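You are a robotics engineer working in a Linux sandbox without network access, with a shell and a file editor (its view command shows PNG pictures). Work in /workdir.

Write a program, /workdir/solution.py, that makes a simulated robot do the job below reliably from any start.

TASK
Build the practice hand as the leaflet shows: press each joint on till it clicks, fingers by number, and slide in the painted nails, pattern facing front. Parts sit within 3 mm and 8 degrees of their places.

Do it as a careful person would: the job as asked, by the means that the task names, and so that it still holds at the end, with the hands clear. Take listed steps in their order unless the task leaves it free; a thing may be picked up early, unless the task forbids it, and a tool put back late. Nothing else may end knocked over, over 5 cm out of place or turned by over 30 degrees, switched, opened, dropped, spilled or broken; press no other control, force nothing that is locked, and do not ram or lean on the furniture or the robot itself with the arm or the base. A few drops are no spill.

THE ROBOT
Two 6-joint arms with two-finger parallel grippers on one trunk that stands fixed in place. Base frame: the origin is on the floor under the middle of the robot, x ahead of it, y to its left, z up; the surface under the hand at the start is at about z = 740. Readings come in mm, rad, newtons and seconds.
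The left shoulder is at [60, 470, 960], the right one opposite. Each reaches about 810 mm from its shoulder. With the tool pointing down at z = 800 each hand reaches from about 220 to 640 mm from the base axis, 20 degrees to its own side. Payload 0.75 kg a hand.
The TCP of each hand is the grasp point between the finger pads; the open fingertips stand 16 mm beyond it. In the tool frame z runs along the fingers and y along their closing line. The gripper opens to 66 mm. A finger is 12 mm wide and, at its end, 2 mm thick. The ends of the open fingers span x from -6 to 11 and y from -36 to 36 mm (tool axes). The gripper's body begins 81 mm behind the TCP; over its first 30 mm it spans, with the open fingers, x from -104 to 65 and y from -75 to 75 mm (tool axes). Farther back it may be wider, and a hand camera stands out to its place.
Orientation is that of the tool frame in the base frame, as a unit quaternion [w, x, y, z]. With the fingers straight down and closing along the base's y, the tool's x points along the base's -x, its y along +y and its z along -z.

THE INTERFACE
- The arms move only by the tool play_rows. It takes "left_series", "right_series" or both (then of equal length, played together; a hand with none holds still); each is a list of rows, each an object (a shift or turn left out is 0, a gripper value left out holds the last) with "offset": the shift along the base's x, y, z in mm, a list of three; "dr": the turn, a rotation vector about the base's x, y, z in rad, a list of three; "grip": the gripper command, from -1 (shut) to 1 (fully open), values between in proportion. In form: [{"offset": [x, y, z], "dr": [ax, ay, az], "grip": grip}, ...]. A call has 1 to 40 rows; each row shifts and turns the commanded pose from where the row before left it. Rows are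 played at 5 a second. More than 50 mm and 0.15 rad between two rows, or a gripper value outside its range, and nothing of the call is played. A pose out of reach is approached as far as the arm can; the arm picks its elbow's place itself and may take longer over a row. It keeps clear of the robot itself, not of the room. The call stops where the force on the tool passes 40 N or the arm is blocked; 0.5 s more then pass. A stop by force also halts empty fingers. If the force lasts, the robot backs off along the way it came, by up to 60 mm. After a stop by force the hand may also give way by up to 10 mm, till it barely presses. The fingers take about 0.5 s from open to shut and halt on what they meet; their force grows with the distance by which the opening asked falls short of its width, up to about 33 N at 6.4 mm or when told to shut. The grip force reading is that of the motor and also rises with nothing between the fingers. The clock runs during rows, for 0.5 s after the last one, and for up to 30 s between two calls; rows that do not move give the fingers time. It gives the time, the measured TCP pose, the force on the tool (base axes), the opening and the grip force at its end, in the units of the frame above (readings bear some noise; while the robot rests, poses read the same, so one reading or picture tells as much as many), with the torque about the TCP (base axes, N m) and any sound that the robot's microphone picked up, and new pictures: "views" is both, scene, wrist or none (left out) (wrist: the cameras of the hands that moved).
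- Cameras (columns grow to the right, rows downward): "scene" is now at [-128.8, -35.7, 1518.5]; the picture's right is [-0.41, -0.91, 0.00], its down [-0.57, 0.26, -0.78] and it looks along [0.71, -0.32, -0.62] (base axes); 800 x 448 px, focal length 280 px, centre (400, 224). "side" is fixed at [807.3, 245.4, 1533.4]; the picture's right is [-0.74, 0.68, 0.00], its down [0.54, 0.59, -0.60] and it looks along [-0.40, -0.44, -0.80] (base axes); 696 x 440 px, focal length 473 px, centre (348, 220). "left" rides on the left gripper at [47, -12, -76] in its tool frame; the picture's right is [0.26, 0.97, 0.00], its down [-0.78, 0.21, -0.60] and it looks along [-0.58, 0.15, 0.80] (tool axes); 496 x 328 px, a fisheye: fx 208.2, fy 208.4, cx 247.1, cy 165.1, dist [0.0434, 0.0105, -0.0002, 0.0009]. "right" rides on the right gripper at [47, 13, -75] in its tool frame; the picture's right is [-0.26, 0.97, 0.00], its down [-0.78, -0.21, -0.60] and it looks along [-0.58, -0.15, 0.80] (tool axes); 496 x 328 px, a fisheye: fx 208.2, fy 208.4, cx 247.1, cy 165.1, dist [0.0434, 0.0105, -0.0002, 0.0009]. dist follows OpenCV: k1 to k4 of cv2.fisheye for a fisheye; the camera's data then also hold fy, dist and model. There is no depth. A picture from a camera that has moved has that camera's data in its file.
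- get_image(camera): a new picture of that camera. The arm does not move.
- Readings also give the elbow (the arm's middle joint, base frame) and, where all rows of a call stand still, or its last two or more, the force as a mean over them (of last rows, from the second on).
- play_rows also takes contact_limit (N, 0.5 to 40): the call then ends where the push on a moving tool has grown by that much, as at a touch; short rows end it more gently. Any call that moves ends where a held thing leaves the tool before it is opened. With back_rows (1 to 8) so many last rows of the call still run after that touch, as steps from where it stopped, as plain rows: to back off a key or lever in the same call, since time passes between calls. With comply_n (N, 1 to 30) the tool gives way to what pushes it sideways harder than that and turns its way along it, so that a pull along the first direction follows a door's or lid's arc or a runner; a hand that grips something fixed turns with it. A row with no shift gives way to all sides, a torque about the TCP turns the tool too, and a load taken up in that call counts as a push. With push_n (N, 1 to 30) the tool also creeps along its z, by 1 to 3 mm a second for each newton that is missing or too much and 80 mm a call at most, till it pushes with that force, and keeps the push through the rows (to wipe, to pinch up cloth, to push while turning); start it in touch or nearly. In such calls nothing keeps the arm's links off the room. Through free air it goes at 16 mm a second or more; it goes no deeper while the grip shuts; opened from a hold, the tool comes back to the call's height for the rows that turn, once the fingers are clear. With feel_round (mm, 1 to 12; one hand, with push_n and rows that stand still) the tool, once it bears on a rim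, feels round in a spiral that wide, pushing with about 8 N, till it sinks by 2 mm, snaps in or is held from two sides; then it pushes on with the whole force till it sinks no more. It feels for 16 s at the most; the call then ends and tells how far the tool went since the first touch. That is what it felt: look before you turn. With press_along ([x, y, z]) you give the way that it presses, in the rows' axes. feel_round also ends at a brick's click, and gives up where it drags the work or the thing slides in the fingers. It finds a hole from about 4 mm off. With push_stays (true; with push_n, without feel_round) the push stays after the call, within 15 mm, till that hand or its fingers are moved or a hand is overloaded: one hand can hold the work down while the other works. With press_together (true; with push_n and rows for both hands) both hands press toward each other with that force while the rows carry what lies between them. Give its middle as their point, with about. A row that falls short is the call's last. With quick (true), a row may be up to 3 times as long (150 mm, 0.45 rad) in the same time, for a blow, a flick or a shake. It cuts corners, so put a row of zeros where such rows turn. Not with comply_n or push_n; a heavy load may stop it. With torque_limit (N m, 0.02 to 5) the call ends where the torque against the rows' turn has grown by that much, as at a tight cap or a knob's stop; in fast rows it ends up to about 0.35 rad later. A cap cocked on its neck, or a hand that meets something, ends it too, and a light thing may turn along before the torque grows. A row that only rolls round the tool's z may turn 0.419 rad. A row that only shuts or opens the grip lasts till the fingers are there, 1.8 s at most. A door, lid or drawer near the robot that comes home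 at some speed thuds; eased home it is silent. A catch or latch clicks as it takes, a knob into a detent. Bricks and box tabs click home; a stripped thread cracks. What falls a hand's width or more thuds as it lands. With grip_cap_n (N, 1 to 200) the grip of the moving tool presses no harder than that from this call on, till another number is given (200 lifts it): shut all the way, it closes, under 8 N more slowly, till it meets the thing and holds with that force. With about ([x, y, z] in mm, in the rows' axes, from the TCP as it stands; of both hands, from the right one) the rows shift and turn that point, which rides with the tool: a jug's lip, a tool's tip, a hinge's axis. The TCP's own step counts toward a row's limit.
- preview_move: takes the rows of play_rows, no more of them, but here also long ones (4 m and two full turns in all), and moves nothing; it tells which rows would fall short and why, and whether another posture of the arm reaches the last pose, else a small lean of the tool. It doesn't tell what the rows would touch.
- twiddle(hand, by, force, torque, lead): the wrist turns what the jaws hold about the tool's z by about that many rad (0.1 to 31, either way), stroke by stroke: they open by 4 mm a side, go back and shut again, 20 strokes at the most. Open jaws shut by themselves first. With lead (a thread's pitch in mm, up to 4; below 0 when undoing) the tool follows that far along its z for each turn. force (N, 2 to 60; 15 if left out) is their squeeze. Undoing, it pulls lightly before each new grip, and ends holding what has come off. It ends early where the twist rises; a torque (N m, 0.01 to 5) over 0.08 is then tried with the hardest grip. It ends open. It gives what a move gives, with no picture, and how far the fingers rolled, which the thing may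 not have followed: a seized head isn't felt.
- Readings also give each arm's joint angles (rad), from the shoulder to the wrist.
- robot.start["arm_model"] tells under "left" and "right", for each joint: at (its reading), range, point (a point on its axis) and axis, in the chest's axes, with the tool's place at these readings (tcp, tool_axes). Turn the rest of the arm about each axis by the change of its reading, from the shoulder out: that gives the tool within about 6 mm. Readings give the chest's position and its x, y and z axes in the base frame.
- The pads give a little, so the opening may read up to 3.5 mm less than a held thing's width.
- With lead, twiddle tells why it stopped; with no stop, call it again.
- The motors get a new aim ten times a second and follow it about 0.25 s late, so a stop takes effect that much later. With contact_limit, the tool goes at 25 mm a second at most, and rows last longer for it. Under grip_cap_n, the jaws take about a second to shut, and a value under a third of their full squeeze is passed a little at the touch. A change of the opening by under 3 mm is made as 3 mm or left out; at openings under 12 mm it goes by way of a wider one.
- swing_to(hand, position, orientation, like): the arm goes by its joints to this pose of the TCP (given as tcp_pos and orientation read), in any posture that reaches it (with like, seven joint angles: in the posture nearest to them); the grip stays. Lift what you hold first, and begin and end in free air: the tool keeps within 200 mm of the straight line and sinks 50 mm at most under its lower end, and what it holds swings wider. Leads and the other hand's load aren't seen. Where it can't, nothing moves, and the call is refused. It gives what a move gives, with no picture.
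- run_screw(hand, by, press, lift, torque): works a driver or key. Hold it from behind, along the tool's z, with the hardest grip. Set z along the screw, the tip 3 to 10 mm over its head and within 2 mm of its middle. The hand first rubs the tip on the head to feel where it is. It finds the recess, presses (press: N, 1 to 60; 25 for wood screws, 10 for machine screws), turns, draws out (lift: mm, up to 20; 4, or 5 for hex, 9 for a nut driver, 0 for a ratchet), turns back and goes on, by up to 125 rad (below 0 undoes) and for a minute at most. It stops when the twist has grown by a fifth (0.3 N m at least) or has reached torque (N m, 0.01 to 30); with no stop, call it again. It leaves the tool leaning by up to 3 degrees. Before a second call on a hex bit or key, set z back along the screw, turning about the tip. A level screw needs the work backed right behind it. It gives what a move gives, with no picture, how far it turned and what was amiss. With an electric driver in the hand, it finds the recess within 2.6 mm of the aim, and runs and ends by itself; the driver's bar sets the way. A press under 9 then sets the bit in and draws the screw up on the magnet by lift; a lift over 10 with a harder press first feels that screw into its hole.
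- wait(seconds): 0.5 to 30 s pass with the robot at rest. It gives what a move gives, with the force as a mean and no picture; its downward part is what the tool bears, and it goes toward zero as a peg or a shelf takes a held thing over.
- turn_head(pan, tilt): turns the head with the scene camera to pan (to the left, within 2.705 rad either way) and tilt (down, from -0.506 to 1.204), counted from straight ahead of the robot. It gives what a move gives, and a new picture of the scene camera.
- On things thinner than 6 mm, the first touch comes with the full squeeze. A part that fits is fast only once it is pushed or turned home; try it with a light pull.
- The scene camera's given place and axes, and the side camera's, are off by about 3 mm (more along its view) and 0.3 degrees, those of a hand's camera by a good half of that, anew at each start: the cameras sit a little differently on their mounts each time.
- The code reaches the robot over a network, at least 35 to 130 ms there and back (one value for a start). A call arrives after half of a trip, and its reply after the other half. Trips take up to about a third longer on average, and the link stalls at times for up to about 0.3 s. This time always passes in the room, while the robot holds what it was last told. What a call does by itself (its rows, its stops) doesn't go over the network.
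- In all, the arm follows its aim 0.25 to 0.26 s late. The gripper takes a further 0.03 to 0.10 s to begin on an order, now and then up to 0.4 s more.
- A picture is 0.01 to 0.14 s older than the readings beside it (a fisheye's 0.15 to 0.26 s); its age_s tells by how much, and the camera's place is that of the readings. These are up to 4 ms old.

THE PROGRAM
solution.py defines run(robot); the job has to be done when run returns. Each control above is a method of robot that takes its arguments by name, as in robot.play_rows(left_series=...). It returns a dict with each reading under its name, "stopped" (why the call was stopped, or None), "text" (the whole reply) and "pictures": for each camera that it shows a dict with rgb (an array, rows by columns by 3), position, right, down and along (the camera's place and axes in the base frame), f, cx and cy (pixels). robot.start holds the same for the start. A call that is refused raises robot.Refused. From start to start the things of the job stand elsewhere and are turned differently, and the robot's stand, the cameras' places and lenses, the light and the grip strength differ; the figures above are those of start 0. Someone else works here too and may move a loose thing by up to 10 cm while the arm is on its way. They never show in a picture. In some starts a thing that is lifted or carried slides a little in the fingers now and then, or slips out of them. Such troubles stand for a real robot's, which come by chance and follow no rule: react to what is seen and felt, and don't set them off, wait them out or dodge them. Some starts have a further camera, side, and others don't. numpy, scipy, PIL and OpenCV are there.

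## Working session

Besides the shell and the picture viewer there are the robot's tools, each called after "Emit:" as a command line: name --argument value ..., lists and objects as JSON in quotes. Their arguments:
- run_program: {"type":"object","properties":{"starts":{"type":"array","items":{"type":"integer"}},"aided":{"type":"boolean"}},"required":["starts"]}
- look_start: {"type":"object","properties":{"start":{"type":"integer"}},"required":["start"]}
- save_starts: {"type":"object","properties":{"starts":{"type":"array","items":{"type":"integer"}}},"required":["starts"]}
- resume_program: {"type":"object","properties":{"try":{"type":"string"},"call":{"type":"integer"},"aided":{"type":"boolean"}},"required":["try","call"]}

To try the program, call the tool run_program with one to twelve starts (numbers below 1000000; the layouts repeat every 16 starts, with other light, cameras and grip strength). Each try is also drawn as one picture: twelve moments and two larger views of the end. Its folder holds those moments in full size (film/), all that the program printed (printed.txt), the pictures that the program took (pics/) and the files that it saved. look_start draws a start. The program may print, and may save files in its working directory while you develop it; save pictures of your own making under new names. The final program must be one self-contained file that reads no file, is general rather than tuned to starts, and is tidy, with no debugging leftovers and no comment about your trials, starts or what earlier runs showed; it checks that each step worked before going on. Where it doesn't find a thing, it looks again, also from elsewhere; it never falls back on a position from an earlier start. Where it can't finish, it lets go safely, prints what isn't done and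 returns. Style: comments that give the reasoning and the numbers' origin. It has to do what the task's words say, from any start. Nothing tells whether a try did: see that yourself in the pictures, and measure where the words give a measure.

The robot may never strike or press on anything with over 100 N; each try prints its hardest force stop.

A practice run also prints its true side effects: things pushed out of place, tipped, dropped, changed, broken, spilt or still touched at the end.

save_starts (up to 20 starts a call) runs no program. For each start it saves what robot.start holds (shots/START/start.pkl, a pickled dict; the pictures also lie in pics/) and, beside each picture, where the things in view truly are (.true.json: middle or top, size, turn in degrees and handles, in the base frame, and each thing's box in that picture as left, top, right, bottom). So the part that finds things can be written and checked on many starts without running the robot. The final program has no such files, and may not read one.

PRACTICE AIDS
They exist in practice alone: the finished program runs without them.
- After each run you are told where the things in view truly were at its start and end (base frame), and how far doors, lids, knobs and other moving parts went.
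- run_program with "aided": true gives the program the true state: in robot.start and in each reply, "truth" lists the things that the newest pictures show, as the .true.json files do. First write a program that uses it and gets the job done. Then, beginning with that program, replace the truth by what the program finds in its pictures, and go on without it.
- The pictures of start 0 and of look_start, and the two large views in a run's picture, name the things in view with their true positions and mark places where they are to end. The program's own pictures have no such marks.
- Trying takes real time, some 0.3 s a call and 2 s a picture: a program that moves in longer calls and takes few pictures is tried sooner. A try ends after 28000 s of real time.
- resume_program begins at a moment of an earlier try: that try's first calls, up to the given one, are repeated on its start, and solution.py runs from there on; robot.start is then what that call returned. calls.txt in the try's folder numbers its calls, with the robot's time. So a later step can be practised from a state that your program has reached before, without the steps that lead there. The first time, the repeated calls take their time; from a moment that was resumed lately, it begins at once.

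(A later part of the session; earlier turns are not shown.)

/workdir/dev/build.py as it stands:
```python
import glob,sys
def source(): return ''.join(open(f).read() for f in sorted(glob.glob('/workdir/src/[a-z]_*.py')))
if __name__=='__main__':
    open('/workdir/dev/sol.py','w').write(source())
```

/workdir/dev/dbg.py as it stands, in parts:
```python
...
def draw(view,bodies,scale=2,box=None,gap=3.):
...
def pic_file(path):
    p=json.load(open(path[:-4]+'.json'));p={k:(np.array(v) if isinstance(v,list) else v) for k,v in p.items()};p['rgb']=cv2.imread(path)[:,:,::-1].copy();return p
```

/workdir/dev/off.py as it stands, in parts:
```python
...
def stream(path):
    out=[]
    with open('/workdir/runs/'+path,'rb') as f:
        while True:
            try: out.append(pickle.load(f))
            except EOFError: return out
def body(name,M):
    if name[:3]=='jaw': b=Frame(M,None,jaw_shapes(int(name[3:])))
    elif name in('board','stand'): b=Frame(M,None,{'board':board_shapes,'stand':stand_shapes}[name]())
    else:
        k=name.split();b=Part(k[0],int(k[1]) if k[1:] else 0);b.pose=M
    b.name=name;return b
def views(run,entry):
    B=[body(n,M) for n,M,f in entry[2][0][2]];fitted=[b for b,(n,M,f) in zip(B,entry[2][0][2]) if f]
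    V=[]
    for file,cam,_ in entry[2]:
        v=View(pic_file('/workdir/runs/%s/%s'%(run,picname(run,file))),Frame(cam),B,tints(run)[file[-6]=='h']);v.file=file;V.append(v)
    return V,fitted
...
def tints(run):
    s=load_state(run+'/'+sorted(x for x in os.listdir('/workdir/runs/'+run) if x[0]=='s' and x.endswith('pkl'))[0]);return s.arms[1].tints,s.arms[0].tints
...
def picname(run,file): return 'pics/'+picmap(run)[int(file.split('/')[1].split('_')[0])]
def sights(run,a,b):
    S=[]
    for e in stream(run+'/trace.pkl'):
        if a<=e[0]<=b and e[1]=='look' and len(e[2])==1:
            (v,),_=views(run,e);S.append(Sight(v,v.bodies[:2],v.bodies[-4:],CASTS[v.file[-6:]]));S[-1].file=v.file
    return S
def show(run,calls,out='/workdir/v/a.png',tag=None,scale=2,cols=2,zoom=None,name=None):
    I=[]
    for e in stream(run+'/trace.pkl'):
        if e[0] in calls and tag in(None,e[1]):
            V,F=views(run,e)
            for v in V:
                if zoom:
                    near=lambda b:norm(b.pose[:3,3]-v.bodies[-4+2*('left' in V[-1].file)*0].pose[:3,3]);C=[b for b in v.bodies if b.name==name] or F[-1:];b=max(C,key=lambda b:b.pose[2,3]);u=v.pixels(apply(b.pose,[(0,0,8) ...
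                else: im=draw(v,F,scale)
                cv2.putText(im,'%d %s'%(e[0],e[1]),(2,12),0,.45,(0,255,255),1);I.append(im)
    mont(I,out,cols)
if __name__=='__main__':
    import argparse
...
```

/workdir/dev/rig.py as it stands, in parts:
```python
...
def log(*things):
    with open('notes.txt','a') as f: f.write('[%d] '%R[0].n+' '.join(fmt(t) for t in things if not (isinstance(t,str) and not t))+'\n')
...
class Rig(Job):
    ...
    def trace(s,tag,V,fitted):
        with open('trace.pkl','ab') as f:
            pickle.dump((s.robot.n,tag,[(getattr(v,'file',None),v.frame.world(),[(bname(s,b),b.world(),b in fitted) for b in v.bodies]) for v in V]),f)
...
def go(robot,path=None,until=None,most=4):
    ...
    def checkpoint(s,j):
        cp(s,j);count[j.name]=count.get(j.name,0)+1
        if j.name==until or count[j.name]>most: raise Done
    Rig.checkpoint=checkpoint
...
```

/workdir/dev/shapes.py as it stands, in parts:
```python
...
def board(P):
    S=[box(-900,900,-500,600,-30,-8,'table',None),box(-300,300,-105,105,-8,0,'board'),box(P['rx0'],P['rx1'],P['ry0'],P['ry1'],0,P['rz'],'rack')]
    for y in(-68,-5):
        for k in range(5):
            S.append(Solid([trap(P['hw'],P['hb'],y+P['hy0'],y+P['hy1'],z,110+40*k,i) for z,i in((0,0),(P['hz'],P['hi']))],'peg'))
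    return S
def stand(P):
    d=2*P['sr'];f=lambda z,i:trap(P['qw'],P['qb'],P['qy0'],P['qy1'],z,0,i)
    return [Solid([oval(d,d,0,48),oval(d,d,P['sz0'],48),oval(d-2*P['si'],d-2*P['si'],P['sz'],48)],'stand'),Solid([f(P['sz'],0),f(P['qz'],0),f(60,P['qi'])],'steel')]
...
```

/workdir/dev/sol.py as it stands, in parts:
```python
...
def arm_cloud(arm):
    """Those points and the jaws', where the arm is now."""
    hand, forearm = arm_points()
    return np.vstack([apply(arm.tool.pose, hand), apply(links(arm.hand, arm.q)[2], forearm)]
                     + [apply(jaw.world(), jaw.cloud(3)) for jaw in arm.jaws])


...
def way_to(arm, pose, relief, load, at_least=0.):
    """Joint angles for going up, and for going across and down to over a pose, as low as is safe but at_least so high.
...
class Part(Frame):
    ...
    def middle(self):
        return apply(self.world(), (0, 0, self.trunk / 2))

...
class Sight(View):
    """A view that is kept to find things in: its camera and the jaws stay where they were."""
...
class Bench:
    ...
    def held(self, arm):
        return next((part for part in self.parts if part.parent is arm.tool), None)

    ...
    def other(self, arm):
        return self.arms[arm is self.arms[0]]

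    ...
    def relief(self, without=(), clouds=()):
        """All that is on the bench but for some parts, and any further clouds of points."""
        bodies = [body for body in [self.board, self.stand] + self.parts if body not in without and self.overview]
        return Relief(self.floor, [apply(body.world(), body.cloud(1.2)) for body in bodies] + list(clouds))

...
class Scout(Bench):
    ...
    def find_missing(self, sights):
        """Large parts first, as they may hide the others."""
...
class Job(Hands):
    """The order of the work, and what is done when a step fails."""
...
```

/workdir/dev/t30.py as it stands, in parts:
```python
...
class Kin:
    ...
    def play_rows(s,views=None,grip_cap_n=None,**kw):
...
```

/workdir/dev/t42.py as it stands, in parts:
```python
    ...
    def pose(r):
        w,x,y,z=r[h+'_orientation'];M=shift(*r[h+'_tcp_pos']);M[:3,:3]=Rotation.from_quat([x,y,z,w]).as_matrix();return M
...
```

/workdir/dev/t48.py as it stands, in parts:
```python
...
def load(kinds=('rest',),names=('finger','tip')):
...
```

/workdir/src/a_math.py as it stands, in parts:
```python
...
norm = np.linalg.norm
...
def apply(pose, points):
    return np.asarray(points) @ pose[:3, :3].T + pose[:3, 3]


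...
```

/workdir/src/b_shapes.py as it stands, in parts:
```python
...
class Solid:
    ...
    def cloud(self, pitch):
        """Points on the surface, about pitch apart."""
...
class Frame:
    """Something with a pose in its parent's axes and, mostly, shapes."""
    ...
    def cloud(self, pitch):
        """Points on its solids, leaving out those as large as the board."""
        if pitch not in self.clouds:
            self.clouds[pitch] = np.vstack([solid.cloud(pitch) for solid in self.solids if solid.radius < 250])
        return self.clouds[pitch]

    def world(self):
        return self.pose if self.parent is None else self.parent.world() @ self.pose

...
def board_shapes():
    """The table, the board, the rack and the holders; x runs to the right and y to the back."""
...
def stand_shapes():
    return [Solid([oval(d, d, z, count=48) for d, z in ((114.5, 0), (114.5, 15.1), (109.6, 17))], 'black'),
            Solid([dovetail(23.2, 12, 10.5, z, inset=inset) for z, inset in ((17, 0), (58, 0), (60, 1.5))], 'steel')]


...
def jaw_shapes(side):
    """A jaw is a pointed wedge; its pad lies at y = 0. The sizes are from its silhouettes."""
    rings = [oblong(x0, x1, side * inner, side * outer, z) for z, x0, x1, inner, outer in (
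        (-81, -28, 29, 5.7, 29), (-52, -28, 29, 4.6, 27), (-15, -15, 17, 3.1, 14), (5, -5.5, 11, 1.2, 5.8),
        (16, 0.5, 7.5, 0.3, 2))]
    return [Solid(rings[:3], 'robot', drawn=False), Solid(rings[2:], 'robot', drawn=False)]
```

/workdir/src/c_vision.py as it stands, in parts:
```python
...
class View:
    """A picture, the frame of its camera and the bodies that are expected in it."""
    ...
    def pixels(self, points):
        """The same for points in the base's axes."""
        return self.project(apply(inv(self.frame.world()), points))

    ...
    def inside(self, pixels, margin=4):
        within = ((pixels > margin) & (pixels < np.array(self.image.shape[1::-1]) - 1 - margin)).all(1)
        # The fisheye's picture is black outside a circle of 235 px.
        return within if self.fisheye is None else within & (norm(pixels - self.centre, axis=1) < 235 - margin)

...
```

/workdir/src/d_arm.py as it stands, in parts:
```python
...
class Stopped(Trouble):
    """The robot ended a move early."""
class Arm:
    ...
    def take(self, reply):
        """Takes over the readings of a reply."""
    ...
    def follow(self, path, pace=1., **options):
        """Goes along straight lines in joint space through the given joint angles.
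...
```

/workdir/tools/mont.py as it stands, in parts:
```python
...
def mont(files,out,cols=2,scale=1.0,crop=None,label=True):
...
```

```bash
cd /workdir; cat >> dev/rig.py <<'EOF'
def dropping_any(counts,seed,lift=0):
    "opens the jaws part way along the carries of these parts to their seats"
    todo=dict(counts);rng=np.random.default_rng(seed)
    def go_(s,arm,pose,at_least=0.):
        p=s.held(arm)
        if p and todo.get(p.name,0)>0 and (pose@p.pose)[2,3]>790 and at_least==0:
            todo[p.name]-=1
            u=rng.uniform(.15,1);up,across=way_to(arm,pose,s.relief([p],[arm_cloud(s.other(arm))]),apply(p.pose,p.cloud(4)),at_least)
            Q=np.array([arm.q]+up+across);run=np.r_[0,np.cumsum(norm(np.diff(Q,axis=0),axis=1))];k=np.searchsorted(run,u*run[-1])
            path=list(Q[1:k])+[np.array([np.interp(u*run[-1],run,c) for c in Q.T])]
            # the jaws open while the arm still moves
            play=arm.play
            def play2(steps,opening=None,**o):
                rows=[{'offset':np.round(t[:3],3).tolist(),'dr':np.round(t[3:],5).tolist()} for t in steps][-40:]
                rows[max(0,len(rows)-7)]['grip']=1.
                arm.take(s.robot.play_rows(**{arm.hand+'_series':rows}))
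            arm.play=play2
            try: arm.follow(path)
            finally: del arm.play
            arm.slack=np.zeros(6);log('DROPPED',p.name,'u=%.2f'%u,p.middle());raise Stopped('dropped on purpose')
        return Job.go(s,arm,pose,at_least)
    Rig.go=go_
def keep_sights():
    def fm(s,sights):
        if any(p.losses for p in s.missing):
            S=[(v.file,v.frame.pose,[b.pose for b in v.fixtures[2:]]) for v in sights]
            pickle.dump((S,s.board.pose,s.stand.pose,[(p.name,p.world()) for p in s.parts],[(p.name,p.pose) for p in s.missing],s.robot.truth),open('f%04d.pk'%s.robot.n,'wb'))
        Job.find_missing(s,sights)
    Rig.find_missing=fm
EOF
cat > solution.py <<'EOF'
import sys; sys.path.insert(0,'/workdir/dev')
from rig import go,dropping_any,keep_sights
import numpy as np
def run(robot):
    seed=int(abs(np.sum(robot.start['pictures']['scene']['rgb'].astype(int))))
    keep_sights();dropping_any({'cuff':2,'palm':1},seed)
    go(robot,most=3,until='finger 1')
EOF
python dev/build.py; sed -i "s/if j.name==until or count\[j.name\]>most: raise Done/if j.name==until or count[j.name]>(most.get(j.name,10) if isinstance(most,dict) else most): raise Done/" dev/rig.py; sed -i "s/most=3/most={'cuff':7,'palm':2}/" solution.py; cat solution.py
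```

```text
import sys; sys.path.insert(0,'/workdir/dev')
from rig import go,dropping_any,keep_sights
import numpy as np
def run(robot):
    seed=int(abs(np.sum(robot.start['pictures']['scene']['rgb'].astype(int))))
    keep_sights();dropping_any({'cuff':2,'palm':1},seed)
    go(robot,most={'cuff':7,'palm':2},until='finger 1')
```

Emit:
run_program --starts '[200,201,202,203,204,205]' --aided true

```text
start 200: the program ran to its end; ended at 526 s after 233 calls; force stops 0; side effects: none; picture: runs/063_start200/film.png
truly, at the start (base frame, mm): wrist cuff middle [485.0, 155.0, 759.0], turned 166.0 degrees; painted nail middle [605.0, -238.0, 769.0], turned -90.0 degrees; painted nail middle [605.0, -318.0, 769.0], turned -90.0 degrees; painted nail middle [605.0, -198.0, 769.0], turned -90.0 degrees; painted nail middle [605.0, -158.0, 769.0], turned -90.0 degrees; painted nail middle [605.0, -278.0, 769.0], turned -90.0 degrees; practice palm middle [588.0, 138.0, 795.0], turned -90.0 degrees; practice thumb middle [458.0, -363.0, 748.0], turned 130.0 degrees; practice fingertip middle [581.0, -202.0, 757.0], turned 1.0 degrees; practice finger middle [475.0, -158.0, 774.0], turned -90.0 degrees; practice fingertip middle [560.0, -162.0, 757.0], turned 41.0 degrees; practice finger middle [475.0, -318.0, 779.0], turned -90.0 degrees; practice fingertip middle [518.0, 50.0, 757.0], turned 162.0 degrees; practice finger middle [475.0, -198.0, 776.0], turned -90.0 degrees; practice fingertip middle [688.0, -198.0, 749.0], turned -179.0 degrees; practice finger middle [475.0, -238.0, 770.0], turned -90.0 degrees
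truly, at the end (base frame, mm): wrist cuff middle [542.0, -49.0, 777.0], turned -90.0 degrees; painted nail middle [605.0, -238.0, 769.0], turned -90.0 degrees; painted nail middle [605.0, -318.0, 769.0], turned -90.0 degrees; painted nail middle [605.0, -198.0, 769.0], turned -90.0 degrees; painted nail middle [605.0, -158.0, 769.0], turned -90.0 degrees; painted nail middle [605.0, -278.0, 769.0], turned -90.0 degrees; practice palm middle [542.0, -33.0, 835.0], turned -90.0 degrees; practice thumb middle [458.0, -363.0, 748.0], turned 130.0 degrees; practice fingertip middle [581.0, -202.0, 757.0], turned 1.0 degrees; practice finger middle [475.0, -158.0, 774.0], turned -90.0 degrees; practice fingertip middle [560.0, -162.0, 757.0], turned 41.0 degrees; practice finger middle [475.0, -318.0, 779.0], turned -90.0 degrees; practice fingertip middle [518.0, 50.0, 757.0], turned 162.0 degrees; practice finger middle [475.0, -198.0, 776.0], turned -90.0 degrees; practice fingertip middle [688.0, -198.0, 749.0], turned -179.0 degrees; practice finger middle [475.0, -238.0, 770.0], turned -90.0 degrees
Trouble: dropped on purpose
Trouble: dropped on purpose
Trouble: dropped on purpose
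stopped early
calls 233 real 818 s cpu 65

start 201: the program ran to its end; ended at 632 s after 251 calls; force stops 0; side effects: none; picture: runs/063_start201/film.png
truly, at the start (base frame, mm): wrist cuff middle [488.0, 122.0, 759.0], turned -90.0 degrees; painted nail middle [605.0, -238.0, 769.0], turned -90.0 degrees; painted nail middle [605.0, -318.0, 769.0], turned -90.0 degrees; painted nail middle [605.0, -198.0, 769.0], turned -90.0 degrees; painted nail middle [605.0, -158.0, 769.0], turned -90.0 degrees; painted nail middle [605.0, -278.0, 769.0], turned -90.0 degrees; practice palm middle [588.0, 138.0, 795.0], turned -90.0 degrees; practice thumb middle [407.0, -312.0, 748.0], turned 5.0 degrees; practice fingertip middle [583.0, 41.0, 757.0], turned 43.0 degrees; practice finger middle [475.0, -158.0, 774.0], turned -90.0 degrees; practice fingertip middle [559.0, -176.0, 757.0], turned -170.0 degrees; practice finger middle [475.0, -318.0, 779.0], turned -90.0 degrees; practice fingertip middle [538.0, -238.0, 766.0], turned -90.0 degrees; practice finger middle [475.0, -198.0, 776.0], turned -90.0 degrees; practice fingertip middle [504.0, -388.0, 749.0], turned 74.0 degrees; practice finger middle [475.0, -238.0, 770.0], turned -90.0 degrees
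truly, at the end (base frame, mm): wrist cuff middle [543.0, -48.0, 777.0], turned -93.0 degrees; painted nail middle [605.0, -238.0, 769.0], turned -90.0 degrees; painted nail middle [605.0, -318.0, 769.0], turned -90.0 degrees; painted nail middle [605.0, -198.0, 769.0], turned -90.0 degrees; painted nail middle [605.0, -158.0, 769.0], turned -90.0 degrees; painted nail middle [605.0, -278.0, 769.0], turned -90.0 degrees; practice palm middle [446.0, 38.0, 763.0], turned -56.0 degrees; practice thumb middle [407.0, -312.0, 748.0], turned 5.0 degrees; practice fingertip middle [583.0, 41.0, 757.0], turned 43.0 degrees; practice finger middle [475.0, -158.0, 774.0], turned -90.0 degrees; practice fingertip middle [559.0, -176.0, 757.0], turned -170.0 degrees; practice finger middle [475.0, -318.0, 779.0], turned -90.0 degrees; practice fingertip middle [538.0, -238.0, 766.0], turned -90.0 degrees; practice finger middle [475.0, -198.0, 776.0], turned -90.0 degrees; practice fingertip middle [504.0, -388.0, 749.0], turned 74.0 degrees; practice finger middle [475.0, -238.0, 770.0], turned -90.0 degrees
Trouble: dropped on purpose
Trouble: dropped on purpose
Trouble: dropped on purpose
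Trouble: the palm was not found
stopped early
calls 251 real 879 s cpu 94

start 202: the program ran to its end; ended at 508 s after 229 calls; force stops 0; side effects: none; picture: runs/063_start202/film.png
truly, at the start (base frame, mm): wrist cuff middle [482.0, 153.0, 759.0], turned -77.0 degrees; painted nail middle [605.0, -238.0, 769.0], turned -90.0 degrees; painted nail middle [605.0, -318.0, 769.0], turned -90.0 degrees; painted nail middle [605.0, -198.0, 769.0], turned -90.0 degrees; painted nail middle [605.0, -158.0, 769.0], turned -90.0 degrees; painted nail middle [605.0, -278.0, 769.0], turned -90.0 degrees; practice palm middle [588.0, 138.0, 795.0], turned -90.0 degrees; practice thumb middle [447.0, -274.0, 756.0], turned -79.0 degrees; practice fingertip middle [524.0, 87.0, 757.0], turned 36.0 degrees; practice finger middle [490.0, -144.0, 756.0], turned -10.0 degrees; practice fingertip middle [574.0, -212.0, 757.0], turned -170.0 degrees; practice finger middle [475.0, -318.0, 779.0], turned -90.0 degrees; practice fingertip middle [521.0, -239.0, 757.0], turned -179.0 degrees; practice finger middle [475.0, -198.0, 776.0], turned -90.0 degrees; practice fingertip middle [704.0, -342.0, 749.0], turned 162.0 degrees; practice finger middle [475.0, -238.0, 770.0], turned -90.0 degrees
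truly, at the end (base frame, mm): wrist cuff middle [543.0, -48.0, 777.0], turned -90.0 degrees; painted nail middle [605.0, -238.0, 769.0], turned -90.0 degrees; painted nail middle [605.0, -318.0, 769.0], turned -90.0 degrees; painted nail middle [605.0, -198.0, 769.0], turned -90.0 degrees; painted nail middle [605.0, -158.0, 769.0], turned -90.0 degrees; painted nail middle [605.0, -278.0, 769.0], turned -90.0 degrees; practice palm middle [543.0, -32.0, 835.0], turned -90.0 degrees; practice thumb middle [448.0, -274.0, 756.0], turned -79.0 degrees; practice fingertip middle [524.0, 87.0, 757.0], turned 36.0 degrees; practice finger middle [490.0, -144.0, 756.0], turned -10.0 degrees; practice fingertip middle [574.0, -212.0, 757.0], turned -170.0 degrees; practice finger middle [475.0, -318.0, 779.0], turned -90.0 degrees; practice fingertip middle [521.0, -239.0, 757.0], turned -179.0 degrees; practice finger middle [475.0, -198.0, 776.0], turned -90.0 degrees; practice fingertip middle [704.0, -342.0, 749.0], turned 162.0 degrees; practice finger middle [475.0, -238.0, 770.0], turned -90.0 degrees
Trouble: dropped on purpose
Trouble: dropped on purpose
Trouble: dropped on purpose
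stopped early
calls 229 real 830 s cpu 77

start 203: the program ran to its end; ended at 578 s after 259 calls; force stops 0; side effects: none; picture: runs/063_start203/film.png
truly, at the start (base frame, mm): wrist cuff middle [479.0, 76.0, 759.0], turned -52.0 degrees; painted nail middle [605.0, -238.0, 769.0], turned -90.0 degrees; painted nail middle [605.0, -318.0, 769.0], turned -90.0 degrees; painted nail middle [605.0, -198.0, 769.0], turned -90.0 degrees; painted nail middle [605.0, -158.0, 769.0], turned -90.0 degrees; painted nail middle [605.0, -278.0, 769.0], turned -90.0 degrees; practice palm middle [588.0, 138.0, 795.0], turned -90.0 degrees; practice thumb middle [429.0, -290.0, 749.0], turned 178.0 degrees; practice fingertip middle [558.0, -173.0, 757.0], turned -139.0 degrees; practice finger middle [473.0, -143.0, 756.0], turned -116.0 degrees; practice fingertip middle [562.0, -257.0, 757.0], turned 33.0 degrees; practice finger middle [475.0, -318.0, 779.0], turned -90.0 degrees; practice fingertip middle [565.0, 48.0, 757.0], turned -12.0 degrees; practice finger middle [475.0, -198.0, 776.0], turned -90.0 degrees; practice fingertip middle [600.0, -378.0, 749.0], turned 92.0 degrees; practice finger middle [475.0, -238.0, 770.0], turned -90.0 degrees
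truly, at the end (base frame, mm): wrist cuff middle [543.0, -48.0, 777.0], turned -88.0 degrees; painted nail middle [605.0, -238.0, 769.0], turned -90.0 degrees; painted nail middle [605.0, -318.0, 769.0], turned -90.0 degrees; painted nail middle [605.0, -198.0, 769.0], turned -90.0 degrees; painted nail middle [605.0, -158.0, 769.0], turned -90.0 degrees; painted nail middle [605.0, -278.0, 769.0], turned -90.0 degrees; practice palm middle [543.0, -32.0, 835.0], turned -89.0 degrees; practice thumb middle [429.0, -290.0, 749.0], turned 178.0 degrees; practice fingertip middle [558.0, -173.0, 757.0], turned -139.0 degrees; practice finger middle [473.0, -143.0, 756.0], turned -116.0 degrees; practice fingertip middle [562.0, -257.0, 757.0], turned 33.0 degrees; practice finger middle [475.0, -318.0, 779.0], turned -90.0 degrees; practice fingertip middle [630.0, 59.0, 757.0], turned -161.0 degrees; practice finger middle [475.0, -198.0, 776.0], turned -90.0 degrees; practice fingertip middle [600.0, -378.0, 749.0], turned 92.0 degrees; practice finger middle [475.0, -238.0, 770.0], turned -90.0 degrees
Trouble: dropped on purpose
Trouble: no grasp reaches the cuff
Trouble: no grasp reaches the cuff
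Trouble: dropped on purpose
Trouble: dropped on purpose
stopped early
calls 259 real 926 s cpu 80

start 204: the program ran to its end; ended at 654 s after 261 calls; force stops 0; side effects: none; picture: runs/063_start204/film.png
truly, at the start (base frame, mm): wrist cuff middle [512.0, 74.0, 759.0], turned -131.0 degrees; painted nail middle [605.0, -238.0, 769.0], turned -90.0 degrees; painted nail middle [605.0, -318.0, 769.0], turned -90.0 degrees; painted nail middle [605.0, -198.0, 769.0], turned -90.0 degrees; painted nail middle [605.0, -158.0, 769.0], turned -90.0 degrees; painted nail middle [605.0, -278.0, 769.0], turned -90.0 degrees; practice palm middle [588.0, 138.0, 795.0], turned -90.0 degrees; practice thumb middle [475.0, -293.0, 756.0], turned 84.0 degrees; practice fingertip middle [636.0, -182.0, 757.0], turned -111.0 degrees; practice finger middle [475.0, -158.0, 774.0], turned -90.0 degrees; practice fingertip middle [538.0, -198.0, 766.0], turned -90.0 degrees; practice finger middle [461.0, -338.0, 756.0], turned 89.0 degrees; practice fingertip middle [550.0, -231.0, 757.0], turned -128.0 degrees; practice finger middle [475.0, -198.0, 776.0], turned -90.0 degrees; practice fingertip middle [616.0, -347.0, 757.0], turned 96.0 degrees; practice finger middle [475.0, -238.0, 770.0], turned -90.0 degrees
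truly, at the end (base frame, mm): wrist cuff middle [543.0, -48.0, 777.0], turned 89.0 degrees; painted nail middle [605.0, -238.0, 769.0], turned -90.0 degrees; painted nail middle [605.0, -318.0, 769.0], turned -90.0 degrees; painted nail middle [605.0, -198.0, 769.0], turned -90.0 degrees; painted nail middle [605.0, -158.0, 769.0], turned -90.0 degrees; painted nail middle [605.0, -278.0, 769.0], turned -90.0 degrees; practice palm middle [430.0, 13.0, 762.0], turned -50.0 degrees; practice thumb middle [475.0, -293.0, 756.0], turned 84.0 degrees; practice fingertip middle [636.0, -182.0, 757.0], turned -111.0 degrees; practice finger middle [475.0, -158.0, 774.0], turned -90.0 degrees; practice fingertip middle [538.0, -198.0, 766.0], turned -90.0 degrees; practice finger middle [461.0, -338.0, 756.0], turned 89.0 degrees; practice fingertip middle [550.0, -231.0, 757.0], turned -128.0 degrees; practice finger middle [475.0, -198.0, 776.0], turned -90.0 degrees; practice fingertip middle [616.0, -347.0, 757.0], turned 96.0 degrees; practice finger middle [475.0, -238.0, 770.0], turned -90.0 degrees
Trouble: dropped on purpose
Trouble: the cuff is not where it was
Trouble: dropped on purpose
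Trouble: dropped on purpose
Trouble: the palm was not found
stopped early
calls 261 real 934 s cpu 102

start 205: the program ran to its end; ended at 583 s after 256 calls; force stops 0; side effects: none; picture: runs/063_start205/film.png
truly, at the start (base frame, mm): wrist cuff middle [485.0, 53.0, 759.0], turned 8.0 degrees; painted nail middle [605.0, -238.0, 769.0], turned -90.0 degrees; painted nail middle [605.0, -318.0, 769.0], turned -90.0 degrees; painted nail middle [605.0, -198.0, 769.0], turned -90.0 degrees; painted nail middle [605.0, -158.0, 769.0], turned -90.0 degrees; painted nail middle [605.0, -278.0, 769.0], turned -90.0 degrees; practice palm middle [588.0, 138.0, 795.0], turned -90.0 degrees; practice thumb middle [375.0, -262.0, 748.0], turned -107.0 degrees; practice fingertip middle [583.0, 44.0, 757.0], turned 179.0 degrees; practice finger middle [475.0, -158.0, 774.0], turned -90.0 degrees; practice fingertip middle [538.0, -198.0, 766.0], turned -90.0 degrees; practice finger middle [475.0, -318.0, 779.0], turned -90.0 degrees; practice fingertip middle [578.0, -193.0, 757.0], turned -6.0 degrees; practice finger middle [475.0, -198.0, 776.0], turned -90.0 degrees; practice fingertip middle [737.0, -288.0, 749.0], turned 59.0 degrees; practice finger middle [475.0, -238.0, 770.0], turned -90.0 degrees
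truly, at the end (base frame, mm): wrist cuff middle [543.0, -47.0, 777.0], turned -90.0 degrees; painted nail middle [606.0, -237.0, 769.0], turned -90.0 degrees; painted nail middle [606.0, -317.0, 769.0], turned -90.0 degrees; painted nail middle [606.0, -197.0, 769.0], turned -90.0 degrees; painted nail middle [606.0, -157.0, 769.0], turned -90.0 degrees; painted nail middle [606.0, -277.0, 769.0], turned -90.0 degrees; practice palm middle [543.0, -31.0, 835.0], turned -90.0 degrees; practice thumb middle [375.0, -262.0, 748.0], turned -107.0 degrees; practice fingertip middle [584.0, 44.0, 757.0], turned 179.0 degrees; practice finger middle [476.0, -157.0, 774.0], turned -90.0 degrees; practice fingertip middle [539.0, -197.0, 766.0], turned -90.0 degrees; practice finger middle [476.0, -317.0, 779.0], turned -90.0 degrees; practice fingertip middle [579.0, -192.0, 757.0], turned -6.0 degrees; practice finger middle [476.0, -197.0, 776.0], turned -90.0 degrees; practice fingertip middle [737.0, -288.0, 749.0], turned 59.0 degrees; practice finger middle [476.0, -237.0, 770.0], turned -90.0 degrees
Trouble: the cuff is not where it was
Trouble: dropped on purpose
Trouble: dropped on purpose
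Trouble: dropped on purpose
stopped early
calls 256 real 956 s cpu 75
```

```bash
cd /workdir; for r in 200 201 202 203 204 205; do echo "== $r"; grep -h "DROPPED\|found cuff\|found palm\|TROUBLE\|heard\|\] cuff\|\] palm\|\] put\|gone" runs/063_start$r/notes.txt | sed 's/  */ /g' | cut -c1-150; done; ls runs/063_start201
```

```text
== 200
[36] spot [476. 152.] cuff 568 0.89
[36] found cuff [476. 151.8 758.6]
[36] spot [580. 120.] palm 1272 0.86
[36] found palm [579.7 119.8 790.1]
[44] cuff [476. 151.8 758.6] left 3.4 az-122 t0 [-3.5 -0. 21. ]
[58] put [ 1. -0.9 1.1 -1.1 -0.8 0.2] [ 1.2 -0.6 2.7] at [335. 25. 750.8] az-115 t1
[60] cuff [335. 25. 750.8] right 0.9 az89 t45 [ 3.2 -0. 21.1]
[72] DROPPED cuff u=0.73 [501.5 -10.4 876.7]
[72] TROUBLE dropped on purpose
[83] spot [374. 38.] cuff 93 0.82
[83] found cuff [375.1 37.4 750.7]
[83] cuff [375.1 37.4 750.7] right 1.2 az82 t37 [ 2. -0. 21.5]
[94] DROPPED cuff u=0.24 [423. 28.6 804.1]
[94] TROUBLE dropped on purpose
[106] spot [378. 40.] cuff 350 0.84
[106] found cuff [378. 40.1 750.7]
[106] cuff [378. 40.1 750.7] right 1.2 az80 t37 [ 2. -0. 21.5]
[155] palm [579.7 119.8 790.1] left 3.2 az-89 t45 [-0.4 0. 73.3]
[171] put [ 0. -2.3 -0.1 -1.2 -0.7 0.1] [-0.3 -0.7 3.4] at [ 335. -145. 782.6] az-91 t45
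[173] palm [ 335. -145. 782.6] right 0.5 az89 t45 [ 0.4 -0. 73.3]
[184] DROPPED palm u=0.47 [450.5 -71.3 867.5]
[184] TROUBLE dropped on purpose
[195] spot [ 344. -154.] palm 254 0.93
[195] found palm [ 343.3 -154.6 781.9]
[195] palm [ 343.3 -154.6 781.9] right 0.5 az92 t45 [ 0.4 -0. 73.3]
[229] TEXT ['heard: snap'] None
== 201
[36] spot [492. 122.] cuff 649 0.89
[36] found cuff [491.6 122.4 758.7]
[36] spot [592. 124.] palm 1218 0.84
[36] found palm [592. 123.5 790.2]
[44] cuff [491.6 122.4 758.7] left 3.5 az133 t0 [ 3.5 0. 21. ]
[58] put [-0.9 -1.1 0.6 -1.1 -0.4 0. ] [0.6 0.1 5.3] at [390. 25. 750.8] az133 t1
[60] cuff [390. 25. 750.8] right 1.0 az89 t45 [ 3.2 -0. 21.1]
[72] DROPPED cuff u=0.64 [513.3 -7.5 866.1]
[72] TROUBLE dropped on purpose
[83] spot [388. 20.] cuff 81 0.74
[83] found cuff [387. 23.8 750.7]
[83] cuff [387. 23.8 750.7] right 1.0 az92 t45 [ 3.2 -0. 21.1]
[94] DROPPED cuff u=0.66 [517.3 -10.5 866. ]
[94] TROUBLE dropped on purpose
[105] spot [390. 20.] cuff 75 0.72
[105] found cuff [388.6 24.9 750.8]
[105] cuff [388.6 24.9 750.8] right 1.0 az91 t45 [ 3.2 -0. 21.1]
[147] palm [592. 123.5 790.2] left 3.3 az-89 t45 [-0.4 0. 73.3]
[163] put [ 0.2 -1.1 -0.2 -0.7 -1. 0.3] [-0.3 0.3 3. ] at [390. -60. 782.6] az-91 t45
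[165] palm [390. -60. 782.6] right 0.6 az89 t45 [ 0.4 -0. 73.3]
[176] DROPPED palm u=0.71 [522. -30.6 904.1]
[176] TROUBLE dropped on purpose
[187] spot [470. 12.] palm -506 0.04
[187] spot [794. -10.] palm -162 0.14
[187] spot [ 798. -184.] palm -147 0.11
[187] spot [790. -58.] palm -69 0.16
[187] spot [428. 8.] palm -377 0.03
[187] spot [ 798. -130.] palm -121 0.09
[221] spot [456. 20.] palm -418 0.18
[221] spot [426. 40.] palm -593 0.04
[221] spot [792. -10.] palm -480 0.09
[221] spot [798. -82.] palm -369 0.11
[249] spot [456. 20.] palm -418 0.18
[249] spot [424. 46.] palm -787 0.05
[249] spot [798. -80.] palm -454 0.12
[249] TROUBLE the palm was not found
== 202
[36] spot [482. 160.] cuff 602 0.89
[36] found cuff [480.8 158.5 758.7]
[36] spot [588. 128.] palm 1363 0.86
[36] found palm [587.4 128.3 790.2]
[44] cuff [480.8 158.5 758.7] left 3.8 az22 t0 [ 3.5 0. 21. ]
[58] put [ 0.9 0.4 0.6 -1. -0.5 -0.1] [ 1.8 -3.4 7.4] at [335. 25. 750.8] az70 t1
[60] cuff [335. 25. 750.8] right 1.2 az104 t45 [ 3.2 -0. 21.1]
[72] DROPPED cuff u=0.47 [449.9 15.9 837.4]
[72] TROUBLE dropped on purpose
[84] spot [340. 28.] cuff 265 0.90
[84] found cuff [340.3 29.2 750.6]
[84] cuff [340.3 29.2 750.6] right 1.3 az105 t45 [ 3.2 -0. 21.1]
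[94] DROPPED cuff u=0.92 [549.7 -37.3 886.9]
[94] TROUBLE dropped on purpose
[104] spot [436. 4.] cuff 209 0.88
[104] found cuff [440.6 7.9 758.6]
[104] cuff [440.6 7.9 758.6] right 1.3 az10 t46 [-0. -3.2 21.1]
[153] palm [587.4 128.3 790.2] left 3.4 az-89 t45 [-0.4 0. 73.3]
[168] put [ 1.8 -0.3 -0.3 -0.9 -0.9 0.8] [ 3. -0.9 4. ] at [390. -60. 782.6] az-104 t45
[170] palm [390. -60. 782.6] right 0.8 az75 t52 [ 1. -0. 73.2]
[181] DROPPED palm u=0.34 [447.9 -21.4 837.9]
[181] TROUBLE dropped on purpose
[192] spot [394. -64.] palm 695 0.92
[192] found palm [393.1 -62.2 781.9]
[192] palm [393.1 -62.2 781.9] right 0.8 az76 t52 [ 1. -0. 73.2]
[225] TEXT ['heard: snap'] None
== 203
[36] spot [486. 74.] cuff 694 0.89
[36] found cuff [485.1 74.5 758.7]
[36] spot [596. 122.] palm 1192 0.83
[36] found palm [594.7 120.7 790.1]
[44] cuff [485.1 74.5 758.7] right 1.8 az38 t37 [-0. -2. 21.5]
[57] DROPPED cuff u=0.93 [555. -42.1 881.3]
[57] TROUBLE dropped on purpose
[67] gone tip [571.7 46.4 756.6]
[67] spot [560. 52.] cuff 119 0.78
[67] found cuff [559.9 49.9 769. ] lying
[67] palm [594.7 120.7 790.1] left 3.3 az-89 t45 [-0.4 0. 73.3]
[82] put [-0.1 -0.3 -0.6 -0.6 -0.7 0.9] [-0.8 -0.1 2.8] at [390. -60. 782.6] az-90 t45
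[84] TROUBLE no grasp reaches the cuff
[94] spot [560. 50.] cuff 162 0.91
[94] found cuff [560. 51.4 769.5] lying
[94] TROUBLE no grasp reaches the cuff
[104] spot [560. 50.] cuff 160 0.80
[104] found cuff [559.8 51.6 769.7] lying
[104] cuff [559.8 51.6 769.7] left 4.9 az-79 t53 [-0. -7.6 17.3]
[118] put [ 0.8 -1.3 -0.1 0. 0.1 -0.1] [-2.9 6.2 3.4] at [335. 110. 750.8] az61 t34H
[120] cuff [335. 110. 750.8] right 1.5 az59 t30 [-0. -1. 21.7]
[131] DROPPED cuff u=0.37 [426.9 62.2 816.1]
[131] TROUBLE dropped on purpose
[143] spot [338. 108.] cuff 261 0.72
[143] found cuff [338.1 108.5 750.6]
[143] cuff [338.1 108.5 750.6] right 1.5 az57 t30 [-0. -1. 21.7]
[192] palm [390. -60. 782.6] right 0.5 az89 t45 [ 0.4 -0. 73.3]
[203] DROPPED palm u=0.59 [501.5 -30.7 885.6]
[203] TROUBLE dropped on purpose
[214] spot [394. -52.] palm 307 0.91
[214] found palm [392.7 -56.7 781.9]
[214] palm [392.7 -56.7 781.9] right 0.6 az91 t45 [ 0.4 -0. 73.3]
[255] TEXT ['heard: snap'] None
== 204
[36] spot [506. 72.] cuff 655 0.88
[36] found cuff [505.7 72.6 758.7]
[36] spot [582. 120.] palm 1366 0.84
[36] found palm [581.8 120.8 790.4]
[44] cuff [505.7 72.6 758.7] right 2.3 az49 t45 [ 3.2 -0. 21.1]
[57] DROPPED cuff u=0.81 [545.5 -30.2 876.5]
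[57] TROUBLE dropped on purpose
[67] spot [532. 110.] cuff 186 0.88
[67] found cuff [538.3 116. 758.8]
[67] cuff [538.3 116. 758.8] left 4.0 az10 t38H [-0. -7.6 17.3]
[82] put [ 0.6 -0.7 0.9 -0.4 0.1 0.5] [ 0.7 -1.9 3.6] at [390. 25. 750.8] az3 t34H
[84] cuff [390. 25. 750.8] right 0.7 az89 t45 [ 3.2 -0. 21.1]
[87] gone cuff [390. 25. 750.8]
[87] TROUBLE the cuff is not where it was
[99] spot [368. 72.] cuff 213 0.70
[99] found cuff [367.5 72.4 750.3]
[99] cuff [367.5 72.4 750.3] right 0.8 az90 t45 [ 3.2 -0. 21.1]
[109] DROPPED cuff u=0.31 [434.8 45.5 818.8]
[109] TROUBLE dropped on purpose
[121] spot [372. 70.] cuff 179 0.68
[121] found cuff [372.1 70.3 750.5]
[121] cuff [372.1 70.3 750.5] right 0.9 az83 t36 [ 2. -0. 21.5]
[159] palm [581.8 120.8 790.4] left 3.5 az-89 t45 [-0.4 0. 73.3]
[175] put [ 1. -1.1 0.3 -0.1 -0.4 -0.1] [-5.2 5.3 0.4] at [390. -60. 782.6] az-91 t45
[177] palm [390. -60. 782.6] right 0.5 az89 t45 [ 0.4 -0. 73.3]
[188] DROPPED palm u=0.86 [535.6 -40.7 922.1]
[188] TROUBLE dropped on purpose
[198] spot [454. -28.] palm -648 0.04
[231] spot [458. -24.] palm -1163 0.06
[259] TROUBLE the palm was not found
== 205
[36] spot [480. 54.] cuff 729 0.92
[36] found cuff [480.5 54.1 758.8]
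[36] spot [584. 124.] palm 1313 0.86
[36] found palm [583.8 123.7 790.3]
[44] cuff [480.5 54.1 758.8] left 3.1 az8 t30H [-7. -0. 18.2]
[59] put [ 1.4 -1.2 1.3 -0.7 -1. 0.1] [-1.3 4.1 3.9] at [335. -60. 750.8] az-88 t30H
[61] cuff [335. -60. 750.8] right 0.6 az89 t45 [ 3.2 -0. 21.1]
[65] gone cuff [335. -60. 750.8]
[65] TROUBLE the cuff is not where it was
[76] spot [ 324. -146.] cuff 342 0.86
[76] found cuff [ 324.2 -145.8 750.5]
[76] cuff [ 324.2 -145.8 750.5] right 1.1 az91 t37 [ 2. -0. 21.5]
[87] DROPPED cuff u=0.94 [545.3 -40.8 895. ]
[87] TROUBLE dropped on purpose
[97] spot [444. -52.] cuff 307 0.90
[97] found cuff [442.4 -52. 758.8]
[97] cuff [442.4 -52. 758.8] right 1.0 az7 t37 [-0. -2. 21.5]
[107] DROPPED cuff u=0.82 [540.4 -38.2 891.5]
[107] TROUBLE dropped on purpose
[117] spot [452. -54.] cuff 411 0.90
[117] found cuff [451.5 -51.8 758.9]
[117] cuff [451.5 -51.8 758.9] right 1.4 az19 t53 [-0. -4.1 20.7]
[179] palm [583.8 123.7 790.3] left 3.0 az-89 t45 [-0.4 0. 73.3]
[194] put [ 1. -0.7 -0.8 -0.6 -0.8 0.9] [-0.8 2.6 2.5] at [390. -60. 782.6] az-90 t45
[196] palm [390. -60. 782.6] right 0.4 az89 t45 [ 0.4 -0. 73.3]
[207] DROPPED palm u=0.32 [450.4 -35.8 847.3]
[207] TROUBLE dropped on purpose
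[218] spot [390. -62.] palm 547 0.93
[218] found palm [390.3 -62.3 781.8]
[218] palm [390.3 -62.3 781.8] right 0.4 az91 t45 [ 0.4 -0. 73.3]
[252] TEXT ['heard: snap'] None
calls.pkl
calls.txt
f0083.pk
f0105.pk
f0187.pk
f0221.pk
f0249.pk
film
film.png
notes.txt
pics
printed.txt
s0044.pkl
s0074.pkl
s0096.pkl
s0147.pkl
s0178.pkl
s0251.pkl
solution.py
trace.pkl
```

```bash
cd /workdir; cat > dev/t130.py <<'EOF'
from off import *
import sys
def load_f(run,name):
    S,board,stand,parts,missing,truth=pickle.load(open('/workdir/runs/%s/%s'%(run,name),'rb'))
    B=Frame(board,None,board_shapes());T=Frame(stand,B,stand_shapes());P=[body(n,M) for n,M in parts];out=[]
    for file,cam,jaws in S:
        J=[Frame(M,None,jaw_shapes(s)) for M,s in zip(jaws,(1,-1,1,-1))];t=tints(run)[file[-6]=='h']
        v=View(pic_file('/workdir/runs/%s/%s'%(run,picname(run,file))),Frame(cam),[B,T]+J,t);v.file=file
        out.append(Sight(v,[B,T],J,t))
    return out,B,T,P,[body(n,M) for n,M in missing],truth
def crops(S,at,bodies=(),half=60,scale=3):
    I=[]
    for v in S:
        u=v.pixels(np.array([at],float))[0]
        if v.inside(u[None],10)[0]:
            v.bodies=v.fixtures+list(bodies);im=draw(v,list(bodies),scale,(u[0]-half,u[1]-half,u[0]+half,u[1]+half),2.);cv2.putText(im,v.file[5:],(2,12),0,.45,(0,255,255),1);I.append(im)
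    return I
if __name__=='__main__':
    I=[]
    for run,f,at in (('063_start201','f0187.pk',(446,38,763)),('063_start204','f0198.pk',(430,13,762))):
        S,B,T,P,M,truth=load_f(run,f);I+=crops(S,at,half=80,scale=2)
        print([t for t in truth if 'palm' in t['name'] or 'cuff' in t['name']])
    mont(I,'/workdir/v/a.png',4)
    I=[]
    for run,calls in (('063_start204',(44,45,46,47,48,49,67,68,69,70,71,72,73,74,84,85,86,99,100,101,102,103)),):
        for e in stream(run+'/trace.pkl'):
            if e[0] in calls and e[1]=='locate':
                V,F=views(run,e);v=V[0];u=v.pixels(apply(F[0].pose,[(0,0,15)]))[0];im=draw(v,[],3,(u[0]-60,u[1]-60,u[0]+60,u[1]+60));cv2.putText(im,str(e[0]),(2,12),0,.45,(0,255,255),1);I.append(im)
    mont(I,'/workdir/v/b.png',4)
EOF
cd dev; python t130.py
```

```text
[{'name': 'wrist cuff', 'centre': [543.0, -48.0, 777.0], 'size': [57.0, 42.0, 22.0], 'yaw': -93.0, 'tilt': 0, 'foot_top_z': [766.0, 788.0]}, {'name': 'practice palm', 'centre': [446.0, 38.0, 763.0], 'size': [135.0, 37.0, 94.0], 'yaw': -56.0, 'tilt': 95, 'foot_top_z': [741.0, 786.0]}]
[{'name': 'wrist cuff', 'centre': [543.0, -48.0, 777.0], 'size': [57.0, 42.0, 22.0], 'yaw': 89.0, 'tilt': 180, 'foot_top_z': [766.0, 788.0]}, {'name': 'practice palm', 'centre': [430.0, 13.0, 762.0], 'size': [135.0, 37.0, 94.0], 'yaw': -50.0, 'tilt': 83, 'foot_top_z': [726.0, 797.0]}]
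```

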